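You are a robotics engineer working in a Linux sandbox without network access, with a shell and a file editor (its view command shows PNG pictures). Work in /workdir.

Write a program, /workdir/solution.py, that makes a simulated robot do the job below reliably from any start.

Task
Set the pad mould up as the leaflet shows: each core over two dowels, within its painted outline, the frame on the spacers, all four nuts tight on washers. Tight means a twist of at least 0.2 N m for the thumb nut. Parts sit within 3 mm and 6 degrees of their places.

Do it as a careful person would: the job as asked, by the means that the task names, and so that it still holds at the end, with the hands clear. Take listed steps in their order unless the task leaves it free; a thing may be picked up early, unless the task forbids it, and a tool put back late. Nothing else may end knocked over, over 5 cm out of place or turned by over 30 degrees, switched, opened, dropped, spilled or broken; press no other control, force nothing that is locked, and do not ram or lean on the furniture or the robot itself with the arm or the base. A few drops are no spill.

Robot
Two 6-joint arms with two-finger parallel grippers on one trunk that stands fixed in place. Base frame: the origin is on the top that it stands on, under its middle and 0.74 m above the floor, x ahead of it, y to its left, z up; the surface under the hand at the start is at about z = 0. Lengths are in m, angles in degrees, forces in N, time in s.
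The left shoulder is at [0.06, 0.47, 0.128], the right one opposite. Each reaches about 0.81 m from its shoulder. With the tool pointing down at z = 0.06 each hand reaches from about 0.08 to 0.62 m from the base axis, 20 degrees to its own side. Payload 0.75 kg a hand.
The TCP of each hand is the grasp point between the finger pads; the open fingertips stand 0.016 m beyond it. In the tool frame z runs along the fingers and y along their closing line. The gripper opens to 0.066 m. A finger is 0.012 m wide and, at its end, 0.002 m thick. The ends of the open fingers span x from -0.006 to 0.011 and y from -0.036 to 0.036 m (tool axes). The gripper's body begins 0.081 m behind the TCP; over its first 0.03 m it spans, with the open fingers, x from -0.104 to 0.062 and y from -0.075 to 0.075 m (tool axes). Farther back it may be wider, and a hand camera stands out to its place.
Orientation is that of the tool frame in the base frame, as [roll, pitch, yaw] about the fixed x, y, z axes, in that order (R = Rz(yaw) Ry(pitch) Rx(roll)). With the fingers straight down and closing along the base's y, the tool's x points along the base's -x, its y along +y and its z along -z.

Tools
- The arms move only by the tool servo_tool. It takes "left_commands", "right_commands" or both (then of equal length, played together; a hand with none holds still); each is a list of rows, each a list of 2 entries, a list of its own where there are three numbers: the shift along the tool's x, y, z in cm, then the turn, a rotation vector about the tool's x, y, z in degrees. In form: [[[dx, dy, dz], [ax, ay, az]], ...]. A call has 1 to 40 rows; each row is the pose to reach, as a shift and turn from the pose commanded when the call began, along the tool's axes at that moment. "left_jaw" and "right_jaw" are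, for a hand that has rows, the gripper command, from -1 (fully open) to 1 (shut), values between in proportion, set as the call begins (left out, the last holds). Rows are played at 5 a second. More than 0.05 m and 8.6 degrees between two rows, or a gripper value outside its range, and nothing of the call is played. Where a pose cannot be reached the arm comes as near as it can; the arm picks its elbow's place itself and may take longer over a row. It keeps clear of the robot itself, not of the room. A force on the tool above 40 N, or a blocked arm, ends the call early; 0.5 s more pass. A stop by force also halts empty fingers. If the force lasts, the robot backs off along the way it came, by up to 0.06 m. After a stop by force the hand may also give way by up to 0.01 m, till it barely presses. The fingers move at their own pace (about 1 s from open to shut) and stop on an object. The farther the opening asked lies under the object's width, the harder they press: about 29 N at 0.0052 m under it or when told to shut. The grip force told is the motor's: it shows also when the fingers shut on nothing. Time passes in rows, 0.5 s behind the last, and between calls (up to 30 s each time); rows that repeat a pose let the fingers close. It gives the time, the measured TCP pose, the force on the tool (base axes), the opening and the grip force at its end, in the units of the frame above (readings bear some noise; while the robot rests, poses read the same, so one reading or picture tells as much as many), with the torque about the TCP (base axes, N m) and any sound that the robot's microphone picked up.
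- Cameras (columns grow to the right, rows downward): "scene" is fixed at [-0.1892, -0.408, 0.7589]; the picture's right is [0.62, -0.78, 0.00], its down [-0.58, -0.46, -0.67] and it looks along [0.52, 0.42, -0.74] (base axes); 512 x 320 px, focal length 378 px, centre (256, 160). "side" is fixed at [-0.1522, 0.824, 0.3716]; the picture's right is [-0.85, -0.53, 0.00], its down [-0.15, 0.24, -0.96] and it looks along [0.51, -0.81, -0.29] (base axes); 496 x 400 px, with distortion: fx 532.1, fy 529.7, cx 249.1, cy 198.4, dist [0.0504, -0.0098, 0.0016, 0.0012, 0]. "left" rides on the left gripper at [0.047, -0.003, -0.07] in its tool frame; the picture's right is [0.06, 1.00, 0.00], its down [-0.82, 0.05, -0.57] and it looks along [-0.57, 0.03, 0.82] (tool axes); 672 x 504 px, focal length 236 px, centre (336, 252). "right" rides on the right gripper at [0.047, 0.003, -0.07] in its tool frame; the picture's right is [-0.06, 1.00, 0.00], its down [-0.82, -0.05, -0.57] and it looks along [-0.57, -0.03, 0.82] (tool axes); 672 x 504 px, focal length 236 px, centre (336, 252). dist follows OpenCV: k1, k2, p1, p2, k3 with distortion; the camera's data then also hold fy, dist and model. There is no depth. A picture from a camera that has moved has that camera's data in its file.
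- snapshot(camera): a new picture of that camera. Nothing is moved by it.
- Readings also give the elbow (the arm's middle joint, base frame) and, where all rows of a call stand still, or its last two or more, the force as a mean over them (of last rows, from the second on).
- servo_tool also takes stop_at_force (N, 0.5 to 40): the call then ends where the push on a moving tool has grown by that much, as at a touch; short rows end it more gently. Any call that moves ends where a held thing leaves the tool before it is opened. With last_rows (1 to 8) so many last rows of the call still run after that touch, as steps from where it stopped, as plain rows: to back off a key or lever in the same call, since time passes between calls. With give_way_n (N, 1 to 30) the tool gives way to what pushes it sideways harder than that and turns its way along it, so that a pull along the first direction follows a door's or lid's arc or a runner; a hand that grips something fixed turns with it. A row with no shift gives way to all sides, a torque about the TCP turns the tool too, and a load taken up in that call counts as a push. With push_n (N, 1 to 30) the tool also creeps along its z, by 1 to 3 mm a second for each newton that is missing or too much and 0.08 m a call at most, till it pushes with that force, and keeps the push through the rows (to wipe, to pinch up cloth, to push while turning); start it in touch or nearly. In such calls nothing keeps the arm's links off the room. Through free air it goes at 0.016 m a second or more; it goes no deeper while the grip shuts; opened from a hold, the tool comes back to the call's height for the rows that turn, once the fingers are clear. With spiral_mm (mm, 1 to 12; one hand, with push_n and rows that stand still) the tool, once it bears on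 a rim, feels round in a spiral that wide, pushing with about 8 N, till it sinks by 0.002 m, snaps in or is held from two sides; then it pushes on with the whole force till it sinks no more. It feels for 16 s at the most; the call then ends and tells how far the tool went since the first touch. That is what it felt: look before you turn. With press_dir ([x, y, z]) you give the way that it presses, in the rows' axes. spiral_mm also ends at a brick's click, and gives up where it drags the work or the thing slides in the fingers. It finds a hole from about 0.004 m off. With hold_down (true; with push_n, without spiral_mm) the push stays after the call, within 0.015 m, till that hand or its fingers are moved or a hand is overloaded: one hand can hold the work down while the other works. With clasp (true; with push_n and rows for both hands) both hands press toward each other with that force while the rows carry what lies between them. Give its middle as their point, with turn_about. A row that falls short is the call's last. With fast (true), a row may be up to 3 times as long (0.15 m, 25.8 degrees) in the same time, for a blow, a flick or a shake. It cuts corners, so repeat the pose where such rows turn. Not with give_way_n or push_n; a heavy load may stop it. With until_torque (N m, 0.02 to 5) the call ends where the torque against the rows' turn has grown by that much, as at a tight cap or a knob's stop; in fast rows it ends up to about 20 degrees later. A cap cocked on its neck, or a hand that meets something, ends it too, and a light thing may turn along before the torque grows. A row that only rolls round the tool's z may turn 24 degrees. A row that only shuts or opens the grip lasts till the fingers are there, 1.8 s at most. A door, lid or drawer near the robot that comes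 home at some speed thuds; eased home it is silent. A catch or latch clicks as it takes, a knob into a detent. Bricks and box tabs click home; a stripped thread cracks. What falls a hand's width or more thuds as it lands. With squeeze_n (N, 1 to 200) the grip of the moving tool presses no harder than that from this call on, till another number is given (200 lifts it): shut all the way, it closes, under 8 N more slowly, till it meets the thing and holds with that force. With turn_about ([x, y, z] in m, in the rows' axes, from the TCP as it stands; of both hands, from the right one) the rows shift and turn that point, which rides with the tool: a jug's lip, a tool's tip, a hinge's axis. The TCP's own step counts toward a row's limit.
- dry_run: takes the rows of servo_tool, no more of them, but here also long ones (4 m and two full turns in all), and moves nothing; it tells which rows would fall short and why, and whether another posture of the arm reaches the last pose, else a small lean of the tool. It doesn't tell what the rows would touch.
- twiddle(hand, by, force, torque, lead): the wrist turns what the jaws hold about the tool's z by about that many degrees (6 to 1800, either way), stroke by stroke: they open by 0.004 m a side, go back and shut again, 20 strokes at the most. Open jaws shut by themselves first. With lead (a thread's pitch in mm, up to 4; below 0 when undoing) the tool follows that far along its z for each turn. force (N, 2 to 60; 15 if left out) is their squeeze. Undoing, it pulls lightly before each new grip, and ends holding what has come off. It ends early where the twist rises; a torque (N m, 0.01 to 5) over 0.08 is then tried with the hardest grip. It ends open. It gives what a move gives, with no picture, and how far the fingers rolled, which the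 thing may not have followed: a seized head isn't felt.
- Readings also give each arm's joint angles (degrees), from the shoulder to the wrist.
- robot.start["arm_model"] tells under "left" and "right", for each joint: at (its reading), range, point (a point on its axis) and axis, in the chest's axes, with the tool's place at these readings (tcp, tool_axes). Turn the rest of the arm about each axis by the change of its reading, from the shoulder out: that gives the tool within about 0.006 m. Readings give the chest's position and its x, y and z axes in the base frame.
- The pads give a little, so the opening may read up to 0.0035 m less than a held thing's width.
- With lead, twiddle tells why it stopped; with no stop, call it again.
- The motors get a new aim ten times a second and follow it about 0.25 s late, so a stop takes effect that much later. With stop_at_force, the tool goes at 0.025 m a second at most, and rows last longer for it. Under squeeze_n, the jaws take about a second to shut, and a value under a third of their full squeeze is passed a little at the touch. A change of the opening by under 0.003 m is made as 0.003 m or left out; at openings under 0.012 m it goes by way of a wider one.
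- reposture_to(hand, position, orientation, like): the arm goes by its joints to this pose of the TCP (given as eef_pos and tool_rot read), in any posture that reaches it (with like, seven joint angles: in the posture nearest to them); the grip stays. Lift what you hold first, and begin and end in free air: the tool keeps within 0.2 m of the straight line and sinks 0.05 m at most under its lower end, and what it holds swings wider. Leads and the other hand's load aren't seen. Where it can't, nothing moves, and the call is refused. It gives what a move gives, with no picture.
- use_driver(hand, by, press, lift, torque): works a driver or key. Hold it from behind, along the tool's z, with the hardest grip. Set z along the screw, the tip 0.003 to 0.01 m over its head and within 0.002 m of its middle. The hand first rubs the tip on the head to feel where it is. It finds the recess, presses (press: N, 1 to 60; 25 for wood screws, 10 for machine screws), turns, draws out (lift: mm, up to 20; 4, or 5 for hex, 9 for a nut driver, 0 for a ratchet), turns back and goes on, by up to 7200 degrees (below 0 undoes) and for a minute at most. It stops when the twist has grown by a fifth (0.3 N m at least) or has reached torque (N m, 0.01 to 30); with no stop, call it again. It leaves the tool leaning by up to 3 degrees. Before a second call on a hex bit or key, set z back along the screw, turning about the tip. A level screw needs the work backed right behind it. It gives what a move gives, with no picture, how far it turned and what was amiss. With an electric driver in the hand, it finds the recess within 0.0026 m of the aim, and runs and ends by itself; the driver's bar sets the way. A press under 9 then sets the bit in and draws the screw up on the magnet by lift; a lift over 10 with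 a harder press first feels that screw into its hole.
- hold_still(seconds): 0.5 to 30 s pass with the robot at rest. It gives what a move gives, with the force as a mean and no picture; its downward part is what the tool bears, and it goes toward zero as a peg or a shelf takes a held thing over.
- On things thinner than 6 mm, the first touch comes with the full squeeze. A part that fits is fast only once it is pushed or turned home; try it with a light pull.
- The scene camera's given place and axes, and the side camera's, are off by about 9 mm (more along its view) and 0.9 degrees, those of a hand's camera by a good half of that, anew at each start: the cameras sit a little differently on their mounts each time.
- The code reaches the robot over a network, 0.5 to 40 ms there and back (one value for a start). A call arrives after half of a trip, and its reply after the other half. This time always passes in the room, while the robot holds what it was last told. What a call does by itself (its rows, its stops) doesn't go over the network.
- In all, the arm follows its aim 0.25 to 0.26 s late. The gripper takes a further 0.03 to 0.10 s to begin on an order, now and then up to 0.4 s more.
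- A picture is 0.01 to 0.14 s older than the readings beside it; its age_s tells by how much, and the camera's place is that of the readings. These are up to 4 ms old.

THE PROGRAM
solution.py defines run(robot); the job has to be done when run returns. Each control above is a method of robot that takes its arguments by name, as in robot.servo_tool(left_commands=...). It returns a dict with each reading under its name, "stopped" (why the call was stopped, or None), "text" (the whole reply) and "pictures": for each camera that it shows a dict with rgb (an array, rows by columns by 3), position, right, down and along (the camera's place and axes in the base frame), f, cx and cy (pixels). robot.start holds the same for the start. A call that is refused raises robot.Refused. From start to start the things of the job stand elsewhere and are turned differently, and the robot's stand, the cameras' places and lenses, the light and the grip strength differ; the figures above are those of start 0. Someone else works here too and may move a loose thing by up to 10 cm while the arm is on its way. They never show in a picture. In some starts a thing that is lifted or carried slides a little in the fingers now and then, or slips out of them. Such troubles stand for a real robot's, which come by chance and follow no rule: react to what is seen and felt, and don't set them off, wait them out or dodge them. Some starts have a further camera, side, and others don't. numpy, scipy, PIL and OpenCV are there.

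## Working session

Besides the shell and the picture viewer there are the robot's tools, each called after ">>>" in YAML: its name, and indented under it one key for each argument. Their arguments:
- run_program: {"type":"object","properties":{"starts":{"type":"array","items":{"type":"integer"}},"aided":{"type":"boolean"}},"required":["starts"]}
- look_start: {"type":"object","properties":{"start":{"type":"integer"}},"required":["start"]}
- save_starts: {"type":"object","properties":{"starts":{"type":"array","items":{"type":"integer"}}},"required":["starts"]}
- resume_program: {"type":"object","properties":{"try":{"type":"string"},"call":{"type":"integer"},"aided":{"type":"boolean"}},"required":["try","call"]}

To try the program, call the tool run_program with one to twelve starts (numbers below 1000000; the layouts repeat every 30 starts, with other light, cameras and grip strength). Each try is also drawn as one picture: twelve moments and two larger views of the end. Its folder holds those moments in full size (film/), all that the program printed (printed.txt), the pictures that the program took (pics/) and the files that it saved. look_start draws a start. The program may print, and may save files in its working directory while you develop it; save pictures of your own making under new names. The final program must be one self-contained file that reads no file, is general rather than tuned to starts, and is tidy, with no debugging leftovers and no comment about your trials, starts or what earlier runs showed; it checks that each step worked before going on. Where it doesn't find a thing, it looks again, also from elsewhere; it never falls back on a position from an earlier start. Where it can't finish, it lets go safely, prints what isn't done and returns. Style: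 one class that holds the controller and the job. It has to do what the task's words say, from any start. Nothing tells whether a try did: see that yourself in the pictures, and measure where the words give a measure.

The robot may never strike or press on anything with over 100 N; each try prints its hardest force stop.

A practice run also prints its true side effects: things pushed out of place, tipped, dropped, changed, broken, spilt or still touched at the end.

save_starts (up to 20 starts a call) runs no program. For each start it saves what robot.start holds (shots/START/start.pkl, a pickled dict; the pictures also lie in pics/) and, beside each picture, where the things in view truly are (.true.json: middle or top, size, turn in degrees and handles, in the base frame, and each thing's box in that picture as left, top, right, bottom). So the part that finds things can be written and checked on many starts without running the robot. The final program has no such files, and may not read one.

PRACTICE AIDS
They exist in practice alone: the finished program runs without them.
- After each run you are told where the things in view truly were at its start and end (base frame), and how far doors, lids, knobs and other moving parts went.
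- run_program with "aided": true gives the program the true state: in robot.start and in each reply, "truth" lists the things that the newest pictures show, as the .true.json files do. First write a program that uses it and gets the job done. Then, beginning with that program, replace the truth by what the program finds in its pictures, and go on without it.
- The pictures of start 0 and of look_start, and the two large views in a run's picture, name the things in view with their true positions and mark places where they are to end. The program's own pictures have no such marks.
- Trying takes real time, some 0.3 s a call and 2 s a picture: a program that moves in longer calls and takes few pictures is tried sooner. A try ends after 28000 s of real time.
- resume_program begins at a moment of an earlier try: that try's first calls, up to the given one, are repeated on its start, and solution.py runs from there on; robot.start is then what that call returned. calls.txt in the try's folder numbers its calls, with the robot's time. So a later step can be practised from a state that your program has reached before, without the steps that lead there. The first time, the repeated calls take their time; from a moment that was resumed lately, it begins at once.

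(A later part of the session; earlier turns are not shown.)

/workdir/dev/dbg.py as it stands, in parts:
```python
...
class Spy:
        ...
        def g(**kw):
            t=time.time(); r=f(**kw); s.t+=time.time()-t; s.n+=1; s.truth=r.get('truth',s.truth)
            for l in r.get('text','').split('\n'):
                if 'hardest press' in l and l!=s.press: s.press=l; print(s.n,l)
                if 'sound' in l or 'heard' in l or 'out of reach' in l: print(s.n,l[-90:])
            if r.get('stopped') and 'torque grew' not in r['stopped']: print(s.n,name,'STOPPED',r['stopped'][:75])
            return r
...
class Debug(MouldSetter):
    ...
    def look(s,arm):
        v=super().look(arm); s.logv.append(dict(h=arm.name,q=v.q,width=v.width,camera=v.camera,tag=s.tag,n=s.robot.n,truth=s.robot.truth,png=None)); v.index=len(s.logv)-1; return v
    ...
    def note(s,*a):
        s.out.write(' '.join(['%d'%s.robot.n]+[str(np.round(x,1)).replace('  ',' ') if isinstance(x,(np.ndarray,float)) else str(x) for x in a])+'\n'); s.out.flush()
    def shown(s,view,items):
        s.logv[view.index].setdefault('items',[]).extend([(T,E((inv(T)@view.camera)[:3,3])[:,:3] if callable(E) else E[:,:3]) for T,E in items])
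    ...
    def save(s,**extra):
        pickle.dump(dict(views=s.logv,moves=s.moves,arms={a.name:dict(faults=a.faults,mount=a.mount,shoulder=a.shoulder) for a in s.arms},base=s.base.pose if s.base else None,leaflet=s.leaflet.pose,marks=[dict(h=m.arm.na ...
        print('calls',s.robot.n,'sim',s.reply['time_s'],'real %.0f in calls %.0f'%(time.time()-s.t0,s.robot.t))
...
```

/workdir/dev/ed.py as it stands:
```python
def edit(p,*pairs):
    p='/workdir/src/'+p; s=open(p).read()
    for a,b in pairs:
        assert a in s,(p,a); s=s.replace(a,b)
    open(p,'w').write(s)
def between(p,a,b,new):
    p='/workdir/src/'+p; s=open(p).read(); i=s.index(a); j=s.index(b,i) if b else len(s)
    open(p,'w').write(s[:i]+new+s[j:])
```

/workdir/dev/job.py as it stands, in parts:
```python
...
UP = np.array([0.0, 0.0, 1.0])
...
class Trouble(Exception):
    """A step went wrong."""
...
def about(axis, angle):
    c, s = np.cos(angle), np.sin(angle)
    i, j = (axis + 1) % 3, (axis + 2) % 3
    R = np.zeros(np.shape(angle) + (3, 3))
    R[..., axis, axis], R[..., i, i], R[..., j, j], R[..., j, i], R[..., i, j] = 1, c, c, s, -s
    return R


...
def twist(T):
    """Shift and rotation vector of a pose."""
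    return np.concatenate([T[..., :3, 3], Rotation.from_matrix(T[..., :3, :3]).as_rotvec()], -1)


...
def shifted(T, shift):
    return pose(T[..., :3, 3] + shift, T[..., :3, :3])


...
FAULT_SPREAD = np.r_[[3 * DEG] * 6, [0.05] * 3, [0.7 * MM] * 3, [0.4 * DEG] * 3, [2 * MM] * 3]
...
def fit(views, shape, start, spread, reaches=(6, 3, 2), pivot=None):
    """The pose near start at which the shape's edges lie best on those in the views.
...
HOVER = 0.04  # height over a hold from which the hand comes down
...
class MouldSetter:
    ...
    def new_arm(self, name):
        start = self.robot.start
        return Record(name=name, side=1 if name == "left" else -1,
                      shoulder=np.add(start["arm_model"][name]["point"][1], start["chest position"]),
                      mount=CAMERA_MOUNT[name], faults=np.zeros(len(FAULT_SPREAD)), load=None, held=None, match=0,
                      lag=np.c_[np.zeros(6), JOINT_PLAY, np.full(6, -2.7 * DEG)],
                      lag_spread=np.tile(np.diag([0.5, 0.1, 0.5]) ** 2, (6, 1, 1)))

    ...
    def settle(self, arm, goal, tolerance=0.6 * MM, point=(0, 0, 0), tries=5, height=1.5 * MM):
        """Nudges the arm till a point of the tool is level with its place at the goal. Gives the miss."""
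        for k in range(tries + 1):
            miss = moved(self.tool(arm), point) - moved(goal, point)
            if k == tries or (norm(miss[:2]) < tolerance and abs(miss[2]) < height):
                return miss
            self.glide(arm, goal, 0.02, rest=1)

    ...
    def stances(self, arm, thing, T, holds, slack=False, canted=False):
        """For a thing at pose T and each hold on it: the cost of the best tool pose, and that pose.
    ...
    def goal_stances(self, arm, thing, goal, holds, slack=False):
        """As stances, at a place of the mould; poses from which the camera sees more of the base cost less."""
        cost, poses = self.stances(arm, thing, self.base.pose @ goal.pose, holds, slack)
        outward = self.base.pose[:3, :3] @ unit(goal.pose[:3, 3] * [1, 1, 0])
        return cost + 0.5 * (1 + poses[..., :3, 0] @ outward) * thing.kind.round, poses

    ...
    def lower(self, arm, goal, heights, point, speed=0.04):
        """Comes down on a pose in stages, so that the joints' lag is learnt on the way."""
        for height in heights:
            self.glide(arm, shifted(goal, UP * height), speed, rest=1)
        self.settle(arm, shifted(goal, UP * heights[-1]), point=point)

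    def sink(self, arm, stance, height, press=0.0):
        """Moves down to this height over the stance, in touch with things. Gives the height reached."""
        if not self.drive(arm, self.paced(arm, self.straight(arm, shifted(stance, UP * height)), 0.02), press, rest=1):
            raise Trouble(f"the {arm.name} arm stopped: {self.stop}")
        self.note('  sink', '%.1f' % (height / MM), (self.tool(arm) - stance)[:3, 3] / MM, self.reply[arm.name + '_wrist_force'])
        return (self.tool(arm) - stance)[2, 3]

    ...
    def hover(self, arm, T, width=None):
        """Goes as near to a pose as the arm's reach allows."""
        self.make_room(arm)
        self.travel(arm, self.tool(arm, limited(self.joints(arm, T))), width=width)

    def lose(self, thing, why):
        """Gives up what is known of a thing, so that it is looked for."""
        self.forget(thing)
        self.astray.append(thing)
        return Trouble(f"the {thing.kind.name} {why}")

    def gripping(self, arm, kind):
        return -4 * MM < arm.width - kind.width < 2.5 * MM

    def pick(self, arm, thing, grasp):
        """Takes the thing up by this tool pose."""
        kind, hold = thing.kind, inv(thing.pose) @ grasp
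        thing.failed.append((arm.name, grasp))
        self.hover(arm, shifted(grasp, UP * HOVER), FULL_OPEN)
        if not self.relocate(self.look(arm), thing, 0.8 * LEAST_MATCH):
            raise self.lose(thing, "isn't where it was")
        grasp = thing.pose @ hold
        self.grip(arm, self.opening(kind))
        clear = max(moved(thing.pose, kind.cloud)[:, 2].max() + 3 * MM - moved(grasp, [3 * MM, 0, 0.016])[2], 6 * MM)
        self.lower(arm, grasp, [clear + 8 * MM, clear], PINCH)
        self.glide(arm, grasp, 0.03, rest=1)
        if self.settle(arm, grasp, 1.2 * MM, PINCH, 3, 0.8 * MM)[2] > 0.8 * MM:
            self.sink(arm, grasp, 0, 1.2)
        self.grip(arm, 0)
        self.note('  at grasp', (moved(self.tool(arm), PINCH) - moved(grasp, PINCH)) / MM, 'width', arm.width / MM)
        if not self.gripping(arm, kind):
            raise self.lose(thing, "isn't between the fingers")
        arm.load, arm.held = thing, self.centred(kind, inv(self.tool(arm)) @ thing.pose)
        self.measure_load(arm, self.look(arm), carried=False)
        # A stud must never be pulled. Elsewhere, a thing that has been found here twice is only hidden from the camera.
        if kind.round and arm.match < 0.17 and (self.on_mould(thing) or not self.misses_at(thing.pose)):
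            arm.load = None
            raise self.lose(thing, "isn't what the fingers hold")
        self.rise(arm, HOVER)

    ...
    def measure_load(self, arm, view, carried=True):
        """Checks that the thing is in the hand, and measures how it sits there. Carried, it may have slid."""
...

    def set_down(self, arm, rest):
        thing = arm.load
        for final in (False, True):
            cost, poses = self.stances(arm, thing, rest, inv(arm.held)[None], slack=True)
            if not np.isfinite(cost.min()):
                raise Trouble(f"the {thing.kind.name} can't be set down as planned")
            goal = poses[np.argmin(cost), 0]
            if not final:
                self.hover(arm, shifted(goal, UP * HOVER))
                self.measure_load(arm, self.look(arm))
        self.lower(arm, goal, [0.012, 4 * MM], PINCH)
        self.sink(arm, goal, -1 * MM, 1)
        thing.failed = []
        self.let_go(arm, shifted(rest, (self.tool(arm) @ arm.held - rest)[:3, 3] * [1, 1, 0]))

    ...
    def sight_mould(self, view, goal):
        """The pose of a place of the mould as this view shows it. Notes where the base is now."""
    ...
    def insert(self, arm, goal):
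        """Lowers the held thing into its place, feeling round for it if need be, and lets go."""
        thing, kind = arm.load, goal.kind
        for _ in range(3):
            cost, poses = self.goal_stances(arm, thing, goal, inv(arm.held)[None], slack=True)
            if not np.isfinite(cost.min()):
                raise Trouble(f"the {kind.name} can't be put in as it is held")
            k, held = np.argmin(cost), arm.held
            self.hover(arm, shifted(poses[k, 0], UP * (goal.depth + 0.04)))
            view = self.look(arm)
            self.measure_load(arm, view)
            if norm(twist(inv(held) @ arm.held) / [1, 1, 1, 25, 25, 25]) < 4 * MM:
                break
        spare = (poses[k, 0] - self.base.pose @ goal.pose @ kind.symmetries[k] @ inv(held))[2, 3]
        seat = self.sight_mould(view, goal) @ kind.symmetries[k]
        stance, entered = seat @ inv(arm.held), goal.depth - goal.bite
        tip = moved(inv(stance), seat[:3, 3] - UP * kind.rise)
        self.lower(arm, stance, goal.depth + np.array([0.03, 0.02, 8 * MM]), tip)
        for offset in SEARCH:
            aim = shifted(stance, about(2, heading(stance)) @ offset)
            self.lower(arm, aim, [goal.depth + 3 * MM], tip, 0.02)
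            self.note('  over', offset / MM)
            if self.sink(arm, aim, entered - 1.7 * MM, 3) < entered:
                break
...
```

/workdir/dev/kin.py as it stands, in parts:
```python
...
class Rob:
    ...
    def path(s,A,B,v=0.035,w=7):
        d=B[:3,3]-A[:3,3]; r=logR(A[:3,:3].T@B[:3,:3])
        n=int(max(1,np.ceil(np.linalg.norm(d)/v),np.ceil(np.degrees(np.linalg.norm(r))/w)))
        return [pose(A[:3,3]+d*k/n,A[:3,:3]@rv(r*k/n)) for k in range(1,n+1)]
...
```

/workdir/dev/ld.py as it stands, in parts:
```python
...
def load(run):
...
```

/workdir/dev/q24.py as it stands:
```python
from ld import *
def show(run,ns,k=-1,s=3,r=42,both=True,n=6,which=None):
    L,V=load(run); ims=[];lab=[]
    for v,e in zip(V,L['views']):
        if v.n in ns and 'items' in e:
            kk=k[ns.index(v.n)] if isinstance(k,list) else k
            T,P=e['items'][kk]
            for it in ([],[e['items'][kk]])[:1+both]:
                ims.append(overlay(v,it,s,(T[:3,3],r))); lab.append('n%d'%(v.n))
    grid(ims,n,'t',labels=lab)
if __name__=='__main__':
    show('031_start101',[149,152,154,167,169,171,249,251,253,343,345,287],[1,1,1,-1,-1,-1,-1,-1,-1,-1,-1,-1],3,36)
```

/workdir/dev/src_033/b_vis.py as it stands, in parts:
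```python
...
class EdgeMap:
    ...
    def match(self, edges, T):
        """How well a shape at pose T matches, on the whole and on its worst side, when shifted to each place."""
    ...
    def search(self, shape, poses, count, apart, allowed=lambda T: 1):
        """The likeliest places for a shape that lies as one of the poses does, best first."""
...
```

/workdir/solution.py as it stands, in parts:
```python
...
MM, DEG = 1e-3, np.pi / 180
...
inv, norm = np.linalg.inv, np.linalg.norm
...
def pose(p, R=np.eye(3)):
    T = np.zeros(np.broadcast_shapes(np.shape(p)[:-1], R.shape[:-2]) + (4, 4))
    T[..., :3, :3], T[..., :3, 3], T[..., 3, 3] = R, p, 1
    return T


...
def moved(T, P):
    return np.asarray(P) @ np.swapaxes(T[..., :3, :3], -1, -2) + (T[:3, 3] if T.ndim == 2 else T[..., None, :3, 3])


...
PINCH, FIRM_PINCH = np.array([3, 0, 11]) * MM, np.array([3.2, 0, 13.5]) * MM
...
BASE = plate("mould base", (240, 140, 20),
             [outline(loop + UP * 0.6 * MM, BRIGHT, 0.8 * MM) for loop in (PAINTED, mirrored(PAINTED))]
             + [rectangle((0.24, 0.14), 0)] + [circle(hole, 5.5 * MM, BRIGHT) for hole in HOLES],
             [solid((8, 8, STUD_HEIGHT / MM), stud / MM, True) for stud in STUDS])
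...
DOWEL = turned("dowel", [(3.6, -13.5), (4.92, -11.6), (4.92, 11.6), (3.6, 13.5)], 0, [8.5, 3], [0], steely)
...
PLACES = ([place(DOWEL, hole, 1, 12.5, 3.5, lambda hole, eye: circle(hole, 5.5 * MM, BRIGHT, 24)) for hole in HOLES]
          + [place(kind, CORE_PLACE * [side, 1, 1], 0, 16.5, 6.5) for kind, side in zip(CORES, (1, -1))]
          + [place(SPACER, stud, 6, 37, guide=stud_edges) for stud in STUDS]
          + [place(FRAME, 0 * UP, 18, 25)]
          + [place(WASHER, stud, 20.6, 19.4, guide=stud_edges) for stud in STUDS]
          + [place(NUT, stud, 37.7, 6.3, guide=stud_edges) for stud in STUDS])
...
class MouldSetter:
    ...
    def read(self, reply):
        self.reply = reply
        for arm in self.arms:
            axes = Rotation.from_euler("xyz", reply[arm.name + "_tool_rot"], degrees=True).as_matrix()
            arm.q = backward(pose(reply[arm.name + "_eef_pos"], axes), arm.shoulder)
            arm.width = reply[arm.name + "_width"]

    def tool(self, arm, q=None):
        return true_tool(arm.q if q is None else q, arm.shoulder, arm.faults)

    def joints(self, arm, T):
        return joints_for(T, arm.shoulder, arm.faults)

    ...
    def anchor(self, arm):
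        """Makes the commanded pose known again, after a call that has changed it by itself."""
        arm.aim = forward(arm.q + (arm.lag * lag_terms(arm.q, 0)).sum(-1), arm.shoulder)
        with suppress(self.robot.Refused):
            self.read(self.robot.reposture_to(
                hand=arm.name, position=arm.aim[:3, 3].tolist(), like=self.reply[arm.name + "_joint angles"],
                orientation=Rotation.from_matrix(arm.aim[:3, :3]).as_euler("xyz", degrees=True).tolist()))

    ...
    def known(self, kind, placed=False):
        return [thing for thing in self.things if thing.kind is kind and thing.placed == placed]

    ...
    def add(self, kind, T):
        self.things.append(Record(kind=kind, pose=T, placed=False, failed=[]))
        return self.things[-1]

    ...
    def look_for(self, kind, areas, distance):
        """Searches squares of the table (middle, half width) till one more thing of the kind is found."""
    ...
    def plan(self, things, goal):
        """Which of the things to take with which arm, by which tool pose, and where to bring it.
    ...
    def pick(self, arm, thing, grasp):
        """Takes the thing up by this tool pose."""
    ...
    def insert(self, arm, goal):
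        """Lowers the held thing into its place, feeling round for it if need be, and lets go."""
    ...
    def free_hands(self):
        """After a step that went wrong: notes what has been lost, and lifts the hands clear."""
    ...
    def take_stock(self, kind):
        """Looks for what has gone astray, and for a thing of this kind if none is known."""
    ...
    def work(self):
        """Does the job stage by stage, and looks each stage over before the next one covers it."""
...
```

View /workdir/v/t.png

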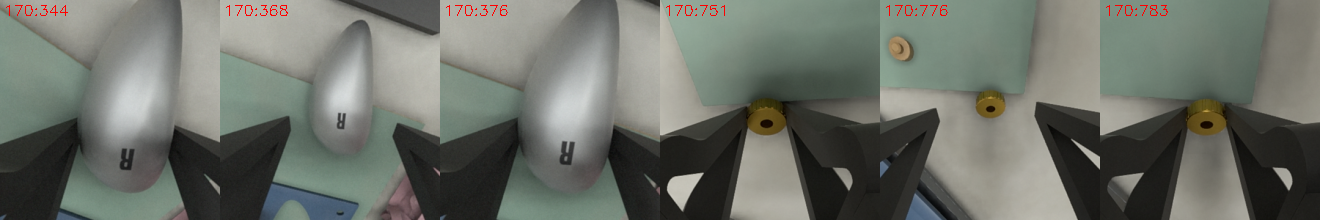

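```bash
cd /workdir && cat > dev/dowels.py <<'E'
import sys; sys.path.insert(0,'/workdir/dev')
from dbg import *
class Done(Exception): pass
class Part(Debug):
    def install(s,goal):
        if goal.kind is not DOWEL: raise Done
        super().install(goal)
    def relocate(s,view,thing,least):
        ok=super().relocate(view,thing,least)
        T=[t for t in (s.robot.truth or []) if 'dowel' in t['name']]
        if T:
            t=min(T,key=lambda t:norm(np.array(t['centre'])-thing.pose[:3,3])); s.note('  belief',thing.pose[:3,3]/MM,'truth',np.array(t['centre'])/MM)
        return ok
    def state(s,*a): pass
def run(robot):
    J=Part(robot)
    try: J.work()
    except Done: print('done')
    finally: J.save()
E
cp dev/dowels.py solution.py
python3 - <<'E'
import re,glob,numpy as np
R=[]
for f in sorted(glob.glob('/workdir/runs/03[012]_*/notes.txt')):
    for blk in open(f).read().split('PICK ')[1:]:
        m=re.match(r'dowel (\w+) \[(.*?)\] tilt (\d+)',blk); g=re.search(r'at grasp \[(.*?)\] width ([\d.]+)\n\d+   in hand ([\d.]+) \[(.*?)\]',blk)
        if m and g and int(m[3])>=30: R.append([int(m[3]),float(m[2].split()[2]),*map(float,g[1].split()),float(g[2]),*list(map(float,g[4].split()))[:3]])
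R=np.array(R); np.set_printoptions(precision=1,suppress=True); print(len(R),'tilt z | miss xyz | width | in hand xyz'); print(np.percentile(R,[0,10,50,90,100],axis=0))
E
```

```text
19 tilt z | miss xyz | width | in hand xyz
[[35.   4.9 -1.  -0.8 -0.7  8.2 -2.6 -0.1 -0.1]
 [40.   5.  -0.5 -0.5 -0.3  8.3 -1.1 -0.1  0. ]
 [45.   5.   0.3  0.1  0.5  8.4  0.   0.   0. ]
 [45.  24.9  0.7  0.7  0.7  8.6  1.6  0.1  0.1]
 [45.  25.   1.1  1.   1.6  8.6  2.3  0.1  0.1]]
```

>>> run_program:
  starts: [169]
  aided: true

```text
start 169: the program ran to its end; ended at 529 s after 309 calls; force stops 0; side effects: none; picture: runs/035_start169/film.png
truly, at the start (base frame, m): mould base middle [0.307, 0.047, 0.029], turned 10.0 degrees; left pad core middle [0.261, 0.308, 0.026], turned 128.0 degrees; right pad core middle [0.228, 0.479, 0.026], turned -128.0 degrees; clamp frame middle [0.404, 0.395, 0.032], turned -86.0 degrees; dowel pin middle [0.508, -0.275, 0.005], turned -104.0 degrees; spacer sleeve middle [0.363, -0.089, 0.014], turned 164.0 degrees; thick washer middle [0.323, -0.099, 0.018], turned 90.0 degrees; dowel pin middle [0.497, -0.184, 0.014], turned -56.0 degrees; spacer sleeve middle [0.44, -0.278, 0.014], turned 10.0 degrees; thick washer middle [0.323, -0.153, 0.018], turned 90.0 degrees; dowel pin middle [0.504, -0.102, 0.009], turned 92.0 degrees; spacer sleeve middle [0.481, -0.145, 0.014], turned -68.0 degrees; thick washer middle [0.323, -0.207, 0.018], turned 90.0 degrees; dowel pin middle [0.402, -0.206, 0.022], turned -116.0 degrees; spacer sleeve middle [0.287, -0.086, 0.014], turned 23.0 degrees; thick washer middle [0.323, -0.261, 0.018], turned 90.0 degrees
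truly, at the end (base frame, m): mould base middle [0.307, 0.047, 0.029], turned 10.0 degrees; left pad core middle [0.261, 0.308, 0.026], turned 128.0 degrees; right pad core middle [0.228, 0.479, 0.026], turned -128.0 degrees; clamp frame middle [0.404, 0.395, 0.032], turned -86.0 degrees; dowel pin middle [0.349, 0.079, 0.021], turned -162.0 degrees; spacer sleeve middle [0.363, -0.089, 0.014], turned 164.0 degrees; thick washer middle [0.323, -0.099, 0.018], turned 90.0 degrees; dowel pin middle [0.266, 0.022, 0.021], turned 118.0 degrees; spacer sleeve middle [0.44, -0.278, 0.014], turned 10.0 degrees; thick washer middle [0.323, -0.153, 0.018], turned 90.0 degrees; dowel pin middle [0.355, 0.037, 0.021], turned 41.0 degrees; spacer sleeve middle [0.481, -0.145, 0.014], turned -68.0 degrees; thick washer middle [0.323, -0.207, 0.018], turned 90.0 degrees; dowel pin middle [0.257, 0.063, 0.021], turned -39.0 degrees; spacer sleeve middle [0.287, -0.086, 0.014], turned 23.0 degrees; thick washer middle [0.323, -0.261, 0.018], turned 90.0 degrees
Trying again: a move was refused: row 18 steps farther than a row can; nothing moved.
Trying again: the dowel can't be put in as it is held.
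Trying again: the dowel can't be put in as it is held.
Trying again: a move was refused: row 25 steps farther than a row can; nothing moved.
Trying again: a move was refused: row 18 steps farther than a row can; nothing moved.
Trying again: a move was refused: row 24 steps farther than a row can; nothing moved.
done
calls 305 sim 528.9 real 346 in calls 269
```

```bash
cd /workdir && cp dev/final_solution.py solution.py && cp dev/final_solution.py dev/final_034.py && grep -n "" runs/035_start169/notes.txt | sed -n '20,200p' | grep -v "mould \|guide\|over \|sink\|seated" | cut -c1-140 | tail -62
```

```text
20:110 FOUND dowel 0.33 [ 415. -201.1  21.5] lean 0
21:112   relocate dowel 0.41 0.46 [ 0.4 -0.6 -0. ]
22:112   belief [ 415.4 -201.7  21.5] truth [ 402. -206.  22.]
23:112 FOUND dowel 0.26 [30. 49.5 5. ] lean 90
24:114   relocate dowel 0.04 0.12 [ 3.7 0. -0. ]
25:114   belief [30. 49.5 5. ] truth [ 402. -206.  22.]
26:114 FOUND dowel 0.21 [512. -94.5  5. ] lean 90
27:116   relocate dowel 0.52 0.57 [ 2.3 -1.4 0. ]
28:116   belief [514.3 -96.  5. ] truth [ 504. -102.  9.]
29:116 FOUND dowel 0.18 [56.8 7.9 13.5] lean 0
30:118   relocate dowel 0.10 0.11 [-4. -0.5 0. ]
31:118   belief [56.8 7.9 13.5] truth [ 402. -206.  22.]
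32:118 FOUND dowel 0.18 [ 522. -269.5  5. ] lean 90
33:120   relocate dowel 0.51 0.65 [ 1.2 -3.5 -0. ]
34:120   belief [ 523.2 -273.   5. ] truth [ 508. -275.  5.]
35:120 PICK dowel right [ 415.4 -201.7  21.5] tilt 5 
36:122   relocate dowel 0.59 0.64 [-0.5 -0.2 -0.1]
37:122   belief [ 414.9 -201.9  21.4] truth [ 402. -206.  22.]
38:130   at grasp [ 0.6 -0.3 0. ] width 8.5
39:131   in hand 0.42 [-0.2 -0.1 -0.1 -0. -0.7 0. ] w 8.5
40:134   in hand 0.50 [ 0.3 0. -0.1 -0.1 1.2 0. ] w 8.5
49:150 PICK dowel right [ 510.4 -178.6  13.5] tilt 0 
50:152   relocate dowel 0.48 0.61 [-0. -0.2 -0. ]
51:152   belief [ 510.3 -178.8  13.5] truth [ 497. -184.  14.]
52:160   at grasp [0.1 0.5 0.3] width 8.4
53:161   in hand 0.48 [-0.5 -0.1 -0.1 -0.  0.1 -0. ] w 8.4
54:164   in hand 0.63 [ 0.2 -0.1 -0.1 0.  1.  0. ] w 8.4
63:182 PICK dowel right [ 523.2 -273.   5. ] tilt 40 [350.  0.  33.5]
64:184   relocate dowel 0.28 0.45 [-0.4 1.8 0. ]
65:184   belief [ 522.8 -271.2  5. ] truth [ 508. -275.  5.]
66:189   at grasp [-0.6 0.6 -0.9] width 8.3
67:190   in hand 0.38 [ 2.1 -0.1 -0.2 -0. -1.5 -0.1] w 8.3
68:193   in hand 0.68 [ 0.4 -0.1 -0.2 -0.  1. -0. ] w 8.5
69:193 TROUBLE a move was refused: row 18 steps farther than a row can; nothing moved
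70:193 TROUBLE the dowel can't be put in as it is held
71:193 TROUBLE the dowel can't be put in as it is held
72:196   in hand 0.79 [-0.3 -0. -0.2 -0. -0.8 -0. ] w 8.5
73:196 TROUBLE a move was refused: row 25 steps farther than a row can; nothing moved
74:199   in hand 0.71 [ 0.  0. -0.1 0.  0.5 0. ] w 8.5
75:199 TROUBLE a move was refused: row 18 steps farther than a row can; nothing moved
76:202   in hand 0.77 [-0.3 -0. -0.1 -0. -0.7 -0. ] w 8.5
77:202 TROUBLE a move was refused: row 24 steps farther than a row can; nothing moved
78:205   in hand 0.77 [-0.1 0. -0.1 0.  0.1 0. ] w 8.5
80:214 PICK dowel left [349.1 -0.9 33.5] tilt 0 
81:217   relocate dowel 0.58 0.68 [2. 1.9 0. ]
82:217   belief [351.1  1.  33.5] truth [340. -3. 34.]
83:228   at grasp [-0.8 2.5 -0.6] width 8.5
84:229   in hand 0.58 [ 0.7 -0.  0. -0. -0.  0. ] w 8.5
85:232   in hand 0.48 [ 0.5 0.1 0.1 -0.  0.3 -0. ] w 8.5
94:242 PICK dowel right [514.3 -96.  5. ] tilt 40 [350.  0.  33.5]
95:246   relocate dowel 0.32 0.37 [ 0.9 -0.8 0. ]
96:246   belief [515.1 -96.8  5. ] truth [ 504. -102.  9.]
97:254   at grasp [-0.  0.2 0.8] width 8.5
98:255   in hand 0.27 [ 0.6 -0.1 -0.1 -0. -0.1 -0. ] w 8.5
99:258   in hand 0.36 [-0.3 -0.1 -0.1 -0. -0.2 -0. ] w 8.5
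101:267 PICK dowel left [350.6 -1.2 33.5] tilt 0 
102:270   relocate dowel 0.48 0.68 [ 2.6 -3. -0. ]
103:270   belief [353.2 -4.3 33.5] truth [342. -8. 34.]
105:283   at grasp [ 1.3 -0.6 -0.2] width 8.5
106:284   in hand 0.58 [-0.3 -0. -0.1 -0. -0.1 -0. ] w 8.5
107:287   in hand 0.51 [ 0.4 0.1 0.1 -0.  1.4 0. ] w 8.5
```

```bash
cd /workdir && python3 - <<'E'
import glob
P=sorted(int(p.split('/')[-1].split('_')[0]) for p in glob.glob('runs/034_start169/pics/*.png') if '/000_' not in p)
C=[l.split() for l in open('runs/034_start169/calls.txt')]
S=[int(c[0]) for c in C if c[-1]=='snapshot']
print(len(P),len(S),[(p,s) for p,s in zip(P,S) if p in (290,293,307,322,344,358,379,395,416,425)])
n=S[P.index(307)]
print([(c[0],c[1],c[-1][:4]) for c in C[n-3:n+16]])
E
cat > dev/miss.py <<'E'
import sys; sys.path.insert(0,'/workdir/dev')
from dbg import *
class Peek(Debug):
    def grip(s,arm,width,**k):
        if width==0: v=s.look(arm); s.shown(v,[(s.target.pose,DOWEL.close_edges)]); s.note('  pre',(moved(s.tool(arm),PINCH)-s.target.pose[:3,3])/MM, s.reply[arm.name+'_wrist_force'])
        super().grip(arm,width,**k)
        if width==0: v=s.look(arm); s.shown(v,[(s.target.pose,DOWEL.close_edges)]); s.note('  post',(moved(s.tool(arm),PINCH)-s.target.pose[:3,3])/MM)
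def run(robot):
    L=pickle.load(open('/workdir/runs/035_start169/log.pkl','rb'))
    r=robot.hold_still(seconds=0.5)
    robot.start={**pickle.load(open('/workdir/shots/0/start.pkl','rb')),**r}
    J=Peek(robot)
    for a in J.arms: a.faults,a.mount,a.shoulder=(L['arms'][a.name][k] for k in('faults','mount','shoulder'))
    J.read(r)
    J.base=J.add(BASE,L['base']); J.leaflet.pose=L['leaflet']
    for a in J.arms: J.anchor(a)
    for g in PLACES[:3]: t=J.add(DOWEL,J.base.pose@g.pose); t.placed=True
    try:
        x,y=J.base.pose[:2,3]
        J.look_for(DOWEL,[(x,y-.04,.12)],.17)
        for k in range(3):
            arm,thing,grasp,rest=J.plan(J.known(DOWEL),PLACES[3]); J.target=thing
            J.note('PICK',arm.name,thing.pose[:3,3]/MM,np.arccos(-grasp[2,2])/DEG,moved(inv(thing.pose)@grasp,PINCH)/MM,J.joints(arm,grasp)/DEG,rest)
            try: J.pick(arm,thing,grasp); break
            except Trouble as e: J.note('TROUBLE',e); J.free_hands(); J.take_stock(DOWEL)
    finally: J.save()
E
cp dev/miss.py solution.py
```

```text
218 218 [(290, 255), (293, 258), (307, 271), (322, 285), (344, 305), (358, 319), (379, 339), (395, 354), (416, 374), (425, 383)]
[('269', '440.4', 'serv'), ('270', '446.7', 'serv'), ('271', '446.7', 'snap'), ('272', '448.1', 'serv'), ('273', '449.8', 'serv'), ('274', '451.1', 'serv'), ('275', '452.1', 'serv'), ('276', '453.4', 'serv'), ('277', '454.5', 'serv'), ('278', '455.4', 'serv'), ('279', '456.6', 'serv'), ('280', '457.5', 'serv'), ('281', '458.4', 'serv'), ('282', '460.3', 'serv'), ('283', '461.6', 'serv'), ('284', '467.2', 'serv'), ('285', '467.2', 'snap'), ('286', '469.0', 'serv'), ('287', '469.0', 'snap')]
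```

>>> resume_program:
  try: "034_start169"
  call: 271

```text
start 169: the program ran to its end; ended at 626 s after 126 calls; force stops 0; side effects: none; picture: runs/036_start169/film.png
truly, at the start (base frame, m): mould base middle [0.307, 0.047, 0.029], turned 10.0 degrees; left pad core middle [0.261, 0.308, 0.026], turned 128.0 degrees; right pad core middle [0.228, 0.479, 0.026], turned -128.0 degrees; clamp frame middle [0.404, 0.395, 0.032], turned -86.0 degrees; dowel pin middle [0.508, -0.275, 0.005], turned -104.0 degrees; spacer sleeve middle [0.363, -0.089, 0.014], turned 164.0 degrees; thick washer middle [0.323, -0.099, 0.018], turned 90.0 degrees; dowel pin middle [0.497, -0.184, 0.014], turned -56.0 degrees; spacer sleeve middle [0.44, -0.278, 0.014], turned 10.0 degrees; thick washer middle [0.323, -0.153, 0.018], turned 90.0 degrees; dowel pin middle [0.504, -0.102, 0.009], turned 92.0 degrees; spacer sleeve middle [0.481, -0.145, 0.014], turned -68.0 degrees; thick washer middle [0.323, -0.207, 0.018], turned 90.0 degrees; dowel pin middle [0.402, -0.206, 0.022], turned -116.0 degrees; spacer sleeve middle [0.287, -0.086, 0.014], turned 23.0 degrees; thick washer middle [0.323, -0.261, 0.018], turned 90.0 degrees
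truly, at the end (base frame, m): mould base middle [0.307, 0.047, 0.029], turned 10.0 degrees; left pad core middle [0.261, 0.308, 0.026], turned 128.0 degrees; right pad core middle [0.228, 0.479, 0.026], turned -128.0 degrees; clamp frame middle [0.404, 0.395, 0.032], turned -86.0 degrees; dowel pin middle [0.349, 0.079, 0.021], turned -66.0 degrees; spacer sleeve middle [0.363, -0.089, 0.014], turned 164.0 degrees; thick washer middle [0.323, -0.099, 0.018], turned 90.0 degrees; dowel pin middle [0.266, 0.022, 0.021], turned 34.0 degrees; spacer sleeve middle [0.44, -0.278, 0.014], turned 10.0 degrees; thick washer middle [0.323, -0.153, 0.018], turned 90.0 degrees; dowel pin middle [0.286, 0.0, 0.025], turned 19.0 degrees; spacer sleeve middle [0.47, -0.2, 0.014], turned -86.0 degrees; thick washer middle [0.323, -0.207, 0.018], turned 90.0 degrees; dowel pin middle [0.257, 0.062, 0.021], turned -37.0 degrees; spacer sleeve middle [0.287, -0.086, 0.014], turned 23.0 degrees; thick washer middle [0.323, -0.261, 0.018], turned 90.0 degrees
calls 125 sim 626.2 real 98 in calls 89
```

```bash
cd /workdir && cp dev/final_034.py solution.py && cut -c1-170 runs/036_start169/notes.txt && cd dev && python3 - <<'E'
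from q24 import *
L,V=load('036_start169')
ns=[v.n for v,e in zip(V,L['views']) if v.width<0.03][:6]
show('036_start169',ns,-1,3,40,False,6)
E
```

```text
21 FOUND dowel 0.89 [299.7 -8.  25. ] lean 90
23   relocate dowel 0.52 0.53 [-3. -1.1 0. ]
23 LOOKED dowel [317.7 11. 120. ] 9 1 [[297.0, -9.0, 25.0]]
23 PICK right [296.6 -9.1 25. ] 45.0 [-1.9 -0. -8.5] [ 52.  21.4 112.5 70.1 31.4 77.2] None
25   relocate dowel 0.74 0.91 [ 2.2 -1.8 0. ]
32   pre [ 0.2 -8.5 2.1] [5.4, 6.0, -4.0]
34   post [ 0.2 -8.4 2.5]
34   at grasp [0.3 0.1 0.6] width 0.0
34 TROUBLE the dowel isn't between the fingers
55 FOUND dowel 0.80 [299.9 -4.  25. ] lean 90
57   relocate dowel 0.65 0.85 [ 0.6 -2.6 0. ]
57 LOOKED dowel [298.9 -11. 120. ] 9 1 [[300.0, -7.0, 25.0]]
57 PICK right [300.5 -6.5 25. ] 45.0 [-1.9 -0. -8.5] [ 50.9 22.9 110.  67.1 34.6 77.3] None
59   relocate dowel 0.80 0.97 [-1.4 -1.7 0. ]
66   pre [ 0.3 -8.9 1.7] [1.1, -1.4, 4.0]
68   post [-0.3 -9.6 0.8]
68   at grasp [-0.9 -1.1 -1.1] width 0.0
68 TROUBLE the dowel isn't between the fingers
89 FOUND dowel 0.84 [300.1 -3.2 25. ] lean 90
91   relocate dowel 0.71 0.87 [0. 0.4 0. ]
91 LOOKED dowel [299.1 -8.2 120. ] 9 1 [[300.0, -3.0, 25.0]]
91 PICK right [300.1 -2.8 25. ] 45.0 [-1.9 -0. -8.5] [ 51.2 23.3 109.3 66.7 34.5 78. ] None
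93   relocate dowel 0.81 0.97 [-1.4 -1.5 0. ]
100   pre [ 1.3 -9.2 1.2] [2.5, 2.4, 1.9]
102   post [ 0.1 -8.7 1.6]
102   at grasp [-0.3 -0.2 -0.4] width 0.0
102 TROUBLE the dowel isn't between the fingers
123 FOUND dowel 0.65 [297.7  0.8 25. ] lean 90
125   relocate dowel 0.54 0.56 [-0.7 1.4 0. ]
125 LOOKED dowel [298.7 -4.2 120. ] 9 1 [[297.0, 2.0, 25.0]]
```

View /workdir/v/t.png

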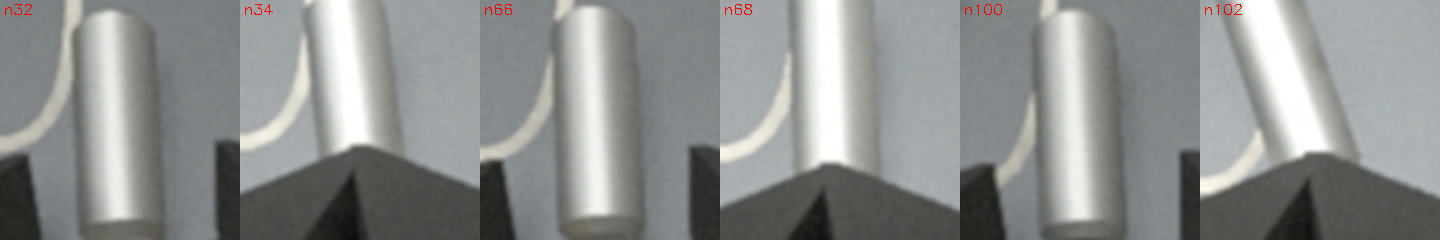

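```bash
cd /workdir/dev && python3 - <<'E'
from ld import *
L,V=load('036_start169')
for v,e in zip(V,L['views']):
    if v.n in (25,32,59,66,93,100):
        T=e['items'][-1][0]; tool=v.camera@inv(v.arm.mount)
        f=max((fit([v],DOWEL.close_edges,shifted(T,UP*dz),[3*MM,3*MM,4*MM,0,0.02,0.1],(8,5,3,2),pose(T[:3,3]+UP*dz,about(2,np.arctan2(T[1,2],T[0,2])))) for dz in (0,-.002,-.004,.002)),key=lambda f:f.score)
        b=fit([v],BASE.edges,L['base'],[4*MM,4*MM,4*MM,.01,.01,.01],(7,4,2))
        P=moved(inv(L['base']),T[:3,3])
        print(v.n,'dowel %.2f'%f.score,(f.pose-T)[:3,3]/MM,'pinch-dowel',(moved(tool,PINCH)-f.pose[:3,3])/MM,'| base %d %.2f'%(b.count,b.share),(moved(b.pose,P)-T[:3,3])/MM)
E
```

```text
25 dowel 0.76 [-0.02 -0.52  2.4 ] pinch-dowel [-2.79 -6.   40.14] | base 331 0.94 [-1.55 -1.43 -1.95]
32 dowel 0.71 [-0.48 -1.17 -0.34] pinch-dowel [ 0.71 -7.35  2.43] | base 187 0.85 [-2.05 -2.27 -2.57]
59 dowel 0.79 [ 0.03 -0.21  0.98] pinch-dowel [ 2.44 -6.24 39.79] | base 326 0.94 [-1.44 -1.54 -1.99]
66 dowel 0.70 [-0.3  -0.79 -0.41] pinch-dowel [ 0.56 -8.13  2.13] | base 182 0.85 [-1.68 -2.15 -2.24]
93 dowel 0.81 [-0.02 -0.36  1.87] pinch-dowel [ 0.31 -8.64 37.32] | base 321 0.93 [-1.47 -1.44 -1.82]
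100 dowel 0.75 [-0.28 -0.85 -0.55] pinch-dowel [ 1.56 -8.32  1.72] | base 188 0.85 [-1.68 -2.37 -2.55]
```

```bash
cd /workdir/dev && cat > e1.py <<'E'
from ed import *
edit('d_job.py',
('''faults=np.zeros(len(FAULT_SPREAD)), load=None, held=None, match=0,
''','''faults=np.zeros(len(FAULT_SPREAD)),
                      load=None, held=None, match=0, fumbled=False,
'''))
edit('g_handle.py',
('''        if self.settle(arm, grasp, 1.2 * MM, PINCH, 3, 0.8 * MM)[2] > 0.8 * MM:
            self.sink(arm, grasp, 0, 1.2)
        self.grip(arm, 0)
''','''        short = self.settle(arm, grasp, 1.2 * MM, PINCH, 3, 0.8 * MM)[2] > 0.8 * MM
        if arm.fumbled:
            # A thing that the fingers have missed may lie lower than it seems to.
            thing.pose = shifted(thing.pose, UP * np.clip(self.sink(arm, grasp, -2 * MM, 1.2), -2.5 * MM, 0))
        elif short:
            self.sink(arm, grasp, 0, 1.2)
        self.grip(arm, 0)
'''),
('''        if not self.gripping(arm, kind):
            raise self.lose(thing, "isn't between the fingers")
''','''        arm.fumbled = not self.gripping(arm, kind)
        if arm.fumbled:
            raise self.lose(thing, "isn't between the fingers")
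'''))
between('g_handle.py','    def set_down(','        self.lower(arm, goal, [0.012, 4 * MM], PINCH)','''    def bring(self, arm, T, height, stances):
        """Carries the held thing to this height over pose T, and measures there how it sits in the hand.

        Gives the view, the thing's turn that suits the arm, and the height that the fingertips need spared.
        """
        kind = arm.load.kind
        for _ in range(3):
            cost, poses = stances(inv(arm.held)[None], slack=True)
            if not np.isfinite(cost.min()):
                raise Trouble(f"the {kind.name} can't be put there as it is held")
            k, held = np.argmin(cost), arm.held
            self.hover(arm, shifted(poses[k, 0], UP * height))
            view = self.look(arm)
            self.measure_load(arm, view)
            if norm(twist(inv(held) @ arm.held) / [1, 1, 1, 25, 25, 25]) < 4 * MM:
                break
        return view, kind.symmetries[k], (poses[k, 0] - T @ kind.symmetries[k] @ inv(held))[2, 3]

    def set_down(self, arm, rest):
        thing = arm.load
        _, symmetry, spare = self.bring(arm, rest, HOVER, partial(self.stances, arm, thing, rest))
        goal = shifted(rest @ symmetry @ inv(arm.held), UP * spare)
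''')
between('g_handle.py','''        for _ in range(3):
            cost, poses = self.goal_stances(''','        stance, entered =','''        view, symmetry, spare = self.bring(arm, self.base.pose @ goal.pose, goal.depth + HOVER,
                                           partial(self.goal_stances, arm, thing, goal))
        seat = self.sight_mould(view, goal) @ symmetry
''')
E
python3 e1.py && sh mk.sh && python3 final.py | grep -v "arg .* self" && sed -i 's/try: J.pick(arm,thing,grasp); break/try: J.pick(arm,thing,grasp); J.install(PLACES[3]); break/; s/J=Peek(robot)/J=Debug(robot)/' miss.py && cp miss.py ../solution.py && grep -n "def bring" -A 50 job.py | sed -n 18,30p
```

```text
1814 lines; long: []
unused def run
unused def __init__
unused def __init__
1556-
1557-    def set_down(self, arm, rest):
1558-        thing = arm.load
1559-        _, symmetry, spare = self.bring(arm, rest, HOVER, partial(self.stances, arm, thing, rest))
1560-        goal = shifted(rest @ symmetry @ inv(arm.held), UP * spare)
1561-        self.lower(arm, goal, [0.012, 4 * MM], PINCH)
1562-        self.sink(arm, goal, -1 * MM, 1)
1563-        thing.failed = []
1564-        self.let_go(arm, shifted(rest, (self.tool(arm) @ arm.held - rest)[:3, 3] * [1, 1, 0]))
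1565-
1566-    # ------------------------------------------------------------------------------ building
1567-
1568-    def sight_mould(self, view, goal):
```

>>> resume_program:
  try: "034_start169"
  call: 271

```text
start 169: the program ran to its end; ended at 517 s after 51 calls; force stops 0; side effects: none; picture: runs/037_start169/film.png
truly, at the start (base frame, m): mould base middle [0.307, 0.047, 0.029], turned 10.0 degrees; left pad core middle [0.261, 0.308, 0.026], turned 128.0 degrees; right pad core middle [0.228, 0.479, 0.026], turned -128.0 degrees; clamp frame middle [0.404, 0.395, 0.032], turned -86.0 degrees; dowel pin middle [0.508, -0.275, 0.005], turned -104.0 degrees; spacer sleeve middle [0.363, -0.089, 0.014], turned 164.0 degrees; thick washer middle [0.323, -0.099, 0.018], turned 90.0 degrees; dowel pin middle [0.497, -0.184, 0.014], turned -56.0 degrees; spacer sleeve middle [0.44, -0.278, 0.014], turned 10.0 degrees; thick washer middle [0.323, -0.153, 0.018], turned 90.0 degrees; dowel pin middle [0.504, -0.102, 0.009], turned 92.0 degrees; spacer sleeve middle [0.481, -0.145, 0.014], turned -68.0 degrees; thick washer middle [0.323, -0.207, 0.018], turned 90.0 degrees; dowel pin middle [0.402, -0.206, 0.022], turned -116.0 degrees; spacer sleeve middle [0.287, -0.086, 0.014], turned 23.0 degrees; thick washer middle [0.323, -0.261, 0.018], turned 90.0 degrees
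truly, at the end (base frame, m): mould base middle [0.307, 0.047, 0.029], turned 10.0 degrees; left pad core middle [0.261, 0.308, 0.026], turned 128.0 degrees; right pad core middle [0.228, 0.479, 0.026], turned -128.0 degrees; clamp frame middle [0.404, 0.395, 0.032], turned -86.0 degrees; dowel pin middle [0.349, 0.079, 0.021], turned -66.0 degrees; spacer sleeve middle [0.363, -0.089, 0.014], turned 164.0 degrees; thick washer middle [0.323, -0.099, 0.018], turned 90.0 degrees; spacer sleeve middle [0.44, -0.278, 0.014], turned 10.0 degrees; thick washer middle [0.323, -0.153, 0.018], turned 90.0 degrees; dowel pin middle [0.355, 0.037, 0.021], turned 128.0 degrees; spacer sleeve middle [0.47, -0.2, 0.014], turned -86.0 degrees; thick washer middle [0.323, -0.207, 0.018], turned 90.0 degrees; spacer sleeve middle [0.287, -0.086, 0.014], turned 23.0 degrees; thick washer middle [0.323, -0.261, 0.018], turned 90.0 degrees; thumb nut middle [0.243, -0.08, 0.015], turned 64.0 degrees; thumb nut middle [0.278, -0.164, 0.015], turned -152.0 degrees
calls 50 sim 517.3 real 41 in calls 38
```

```bash
cd /workdir && cp dev/final_034.py solution.py && cut -c1-130 runs/037_start169/notes.txt
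```

```text
21 FOUND dowel 0.88 [299.7 -8.  25. ] lean 90
23   relocate dowel 0.53 0.55 [-3.1 -1.1 0. ]
23 LOOKED dowel [317.7 11. 120. ] 9 1 [[297.0, -9.0, 25.0]]
23 PICK right [296.6 -9.1 25. ] 45.0 [-1.9 -0. -8.5] [ 52.1 21.5 112.5 70.1 31.4 77.2] None
25   relocate dowel 0.56 0.75 [2.8 1.3 0. ]
30   at grasp [-1.1 0. -0.6] width 8.1
31   in hand 0.40 [-3.9 -0.1 -0.  0. -0.4 -0. ] w 8.1
34   in hand 0.38 [-0. -0.1 -0.  0.  0. -0. ] w 8.1
34   mould 155 0.99 [-0.6 -1.4 -1.3]
34   guide 24 1.00 [ 0.1 0.1 -0. ]
44   over [0. 0. 0.]
45   sink 7.3 [-0.9 -1.5 3.6] [1.8, 1.5, 4.3]
46   sink 1.4 [0.2 0.3 1.3] [-0.9, -2.8, 3.5]
50   mould 160 0.97 [-0.3 0.1 -1.9]
50   guide 15 0.62 [-0.  0.1 -0. ]
50   seated dowel 0.58 [ 0.2 -0. -0.1 -0.6 0.9 -0. ]
```

```bash
cd /workdir && cat > dev/forced.py <<'E'
import sys; sys.path.insert(0,'/workdir/dev')
from dbg import *
class Forced(Debug):
    def pick(s,arm,thing,grasp):
        arm.fumbled=True; super().pick(arm,thing,grasp)
    def state(s,*a): pass
def run(robot):
    J=Forced(robot)
    try: J.work()
    finally: J.save()
E
cp dev/forced.py solution.py
```

```text
(no output)
```

>>> run_program:
  starts: [169,170]
  aided: true

```text
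start 169: the program ran to its end; ended at 2857 s after 1731 calls; force stops 0; side effects: none; picture: runs/038_start169/film.png
truly, at the start (base frame, m): mould base middle [0.307, 0.047, 0.029], turned 10.0 degrees; left pad core middle [0.261, 0.308, 0.026], turned 128.0 degrees; right pad core middle [0.228, 0.479, 0.026], turned -128.0 degrees; clamp frame middle [0.404, 0.395, 0.032], turned -86.0 degrees; dowel pin middle [0.508, -0.275, 0.005], turned -104.0 degrees; spacer sleeve middle [0.363, -0.089, 0.014], turned 164.0 degrees; thick washer middle [0.323, -0.099, 0.018], turned 90.0 degrees; dowel pin middle [0.497, -0.184, 0.014], turned -56.0 degrees; spacer sleeve middle [0.44, -0.278, 0.014], turned 10.0 degrees; thick washer middle [0.323, -0.153, 0.018], turned 90.0 degrees; dowel pin middle [0.504, -0.102, 0.009], turned 92.0 degrees; spacer sleeve middle [0.481, -0.145, 0.014], turned -68.0 degrees; thick washer middle [0.323, -0.207, 0.018], turned 90.0 degrees; dowel pin middle [0.402, -0.206, 0.022], turned -116.0 degrees; spacer sleeve middle [0.287, -0.086, 0.014], turned 23.0 degrees; thick washer middle [0.323, -0.261, 0.018], turned 90.0 degrees
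truly, at the end (base frame, m): mould base middle [0.308, 0.044, 0.029], turned 11.0 degrees; left pad core middle [0.26, 0.035, 0.038], turned 11.0 degrees; right pad core middle [0.354, 0.055, 0.038], turned 12.0 degrees; clamp frame middle [0.308, 0.044, 0.055], turned 11.0 degrees; dowel pin middle [0.349, 0.077, 0.021], turned -65.0 degrees; spacer sleeve middle [0.217, -0.025, 0.026], turned -62.0 degrees; thick washer middle [0.397, 0.113, 0.04], turned 167.0 degrees; dowel pin middle [0.267, 0.018, 0.021], turned 116.0 degrees; spacer sleeve middle [0.198, 0.072, 0.026], turned 111.0 degrees; thick washer middle [0.417, 0.016, 0.04], turned 62.0 degrees; dowel pin middle [0.356, 0.036, 0.021], turned -117.0 degrees; spacer sleeve middle [0.417, 0.015, 0.026], turned -36.0 degrees; thick washer middle [0.198, 0.073, 0.04], turned -173.0 degrees; dowel pin middle [0.257, 0.059, 0.021], turned -40.0 degrees; spacer sleeve middle [0.398, 0.113, 0.026], turned 95.0 degrees; thick washer middle [0.218, -0.026, 0.04], turned -122.0 degrees
Trying again: the dowel doesn't go into its place.
Trying again: the dowel sticks on its way down.
Trying again: the dowel isn't where it was.
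Trying again: the dowel isn't between the fingers.
Trying again: the spacer isn't between the fingers.
1210 servo_tool STOPPED stopped in row 3 (right hand): the held thing left the tool; the commanded 
1238 servo_tool STOPPED stopped in row 3 (right hand): the held thing left the tool; the commanded 
1248 servo_tool STOPPED stopped in row 3 (right hand): the held thing left the tool; the commanded 
The mould is set up.
calls 1731 sim 2857.1 real 2294 in calls 2183

start 170: the program ran to its end; ended at 2311 s after 1270 calls; force stops 0; side effects: none; picture: runs/038_start170/film.png
truly, at the start (base frame, m): mould base middle [0.356, 0.093, 0.029], turned 123.0 degrees; left pad core middle [0.267, 0.332, 0.026], turned 177.0 degrees; right pad core middle [0.231, 0.446, 0.026], turned -64.0 degrees; clamp frame middle [0.408, 0.394, 0.032], turned -93.0 degrees; dowel pin middle [0.38, -0.3, 0.014], turned 53.0 degrees; spacer sleeve middle [0.366, -0.085, 0.014], turned -132.0 degrees; thick washer middle [0.323, -0.099, 0.018], turned 90.0 degrees; dowel pin middle [0.504, -0.269, 0.005], turned 91.0 degrees; spacer sleeve middle [0.282, -0.143, 0.014], turned -20.0 degrees; thick washer middle [0.323, -0.153, 0.018], turned 90.0 degrees; dowel pin middle [0.477, -0.096, 0.022], turned -145.0 degrees; spacer sleeve middle [0.383, -0.188, 0.014], turned 89.0 degrees; thick washer middle [0.323, -0.207, 0.018], turned 90.0 degrees; dowel pin middle [0.465, -0.3, 0.014], turned -131.0 degrees; spacer sleeve middle [0.487, -0.192, 0.014], turned -177.0 degrees; thick washer middle [0.323, -0.261, 0.018], turned 90.0 degrees
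truly, at the end (base frame, m): mould base middle [0.356, 0.093, 0.029], turned 123.0 degrees; left pad core middle [0.381, 0.054, 0.038], turned 123.0 degrees; right pad core middle [0.329, 0.135, 0.038], turned 123.0 degrees; clamp frame middle [0.357, 0.094, 0.055], turned 123.0 degrees; dowel pin middle [0.361, 0.041, 0.021], turned -51.0 degrees; spacer sleeve middle [0.453, 0.036, 0.026], turned -82.0 degrees; thick washer middle [0.453, 0.035, 0.04], turned 114.0 degrees; dowel pin middle [0.346, 0.141, 0.021], turned -178.0 degrees; spacer sleeve middle [0.258, 0.152, 0.026], turned -45.0 degrees; thick washer middle [0.258, 0.152, 0.04], turned 89.0 degrees; dowel pin middle [0.31, 0.12, 0.021], turned -76.0 degrees; spacer sleeve middle [0.37, -0.02, 0.026], turned -3.0 degrees; thick washer middle [0.342, 0.207, 0.04], turned -158.0 degrees; dowel pin middle [0.395, 0.066, 0.021], turned -125.0 degrees; spacer sleeve middle [0.341, 0.206, 0.026], turned 33.0 degrees; thick washer middle [0.37, -0.019, 0.04], turned 18.0 degrees
Trying again: the spacer isn't between the fingers.
The mould is set up.
calls 1270 sim 2311.2 real 1875 in calls 1772
```

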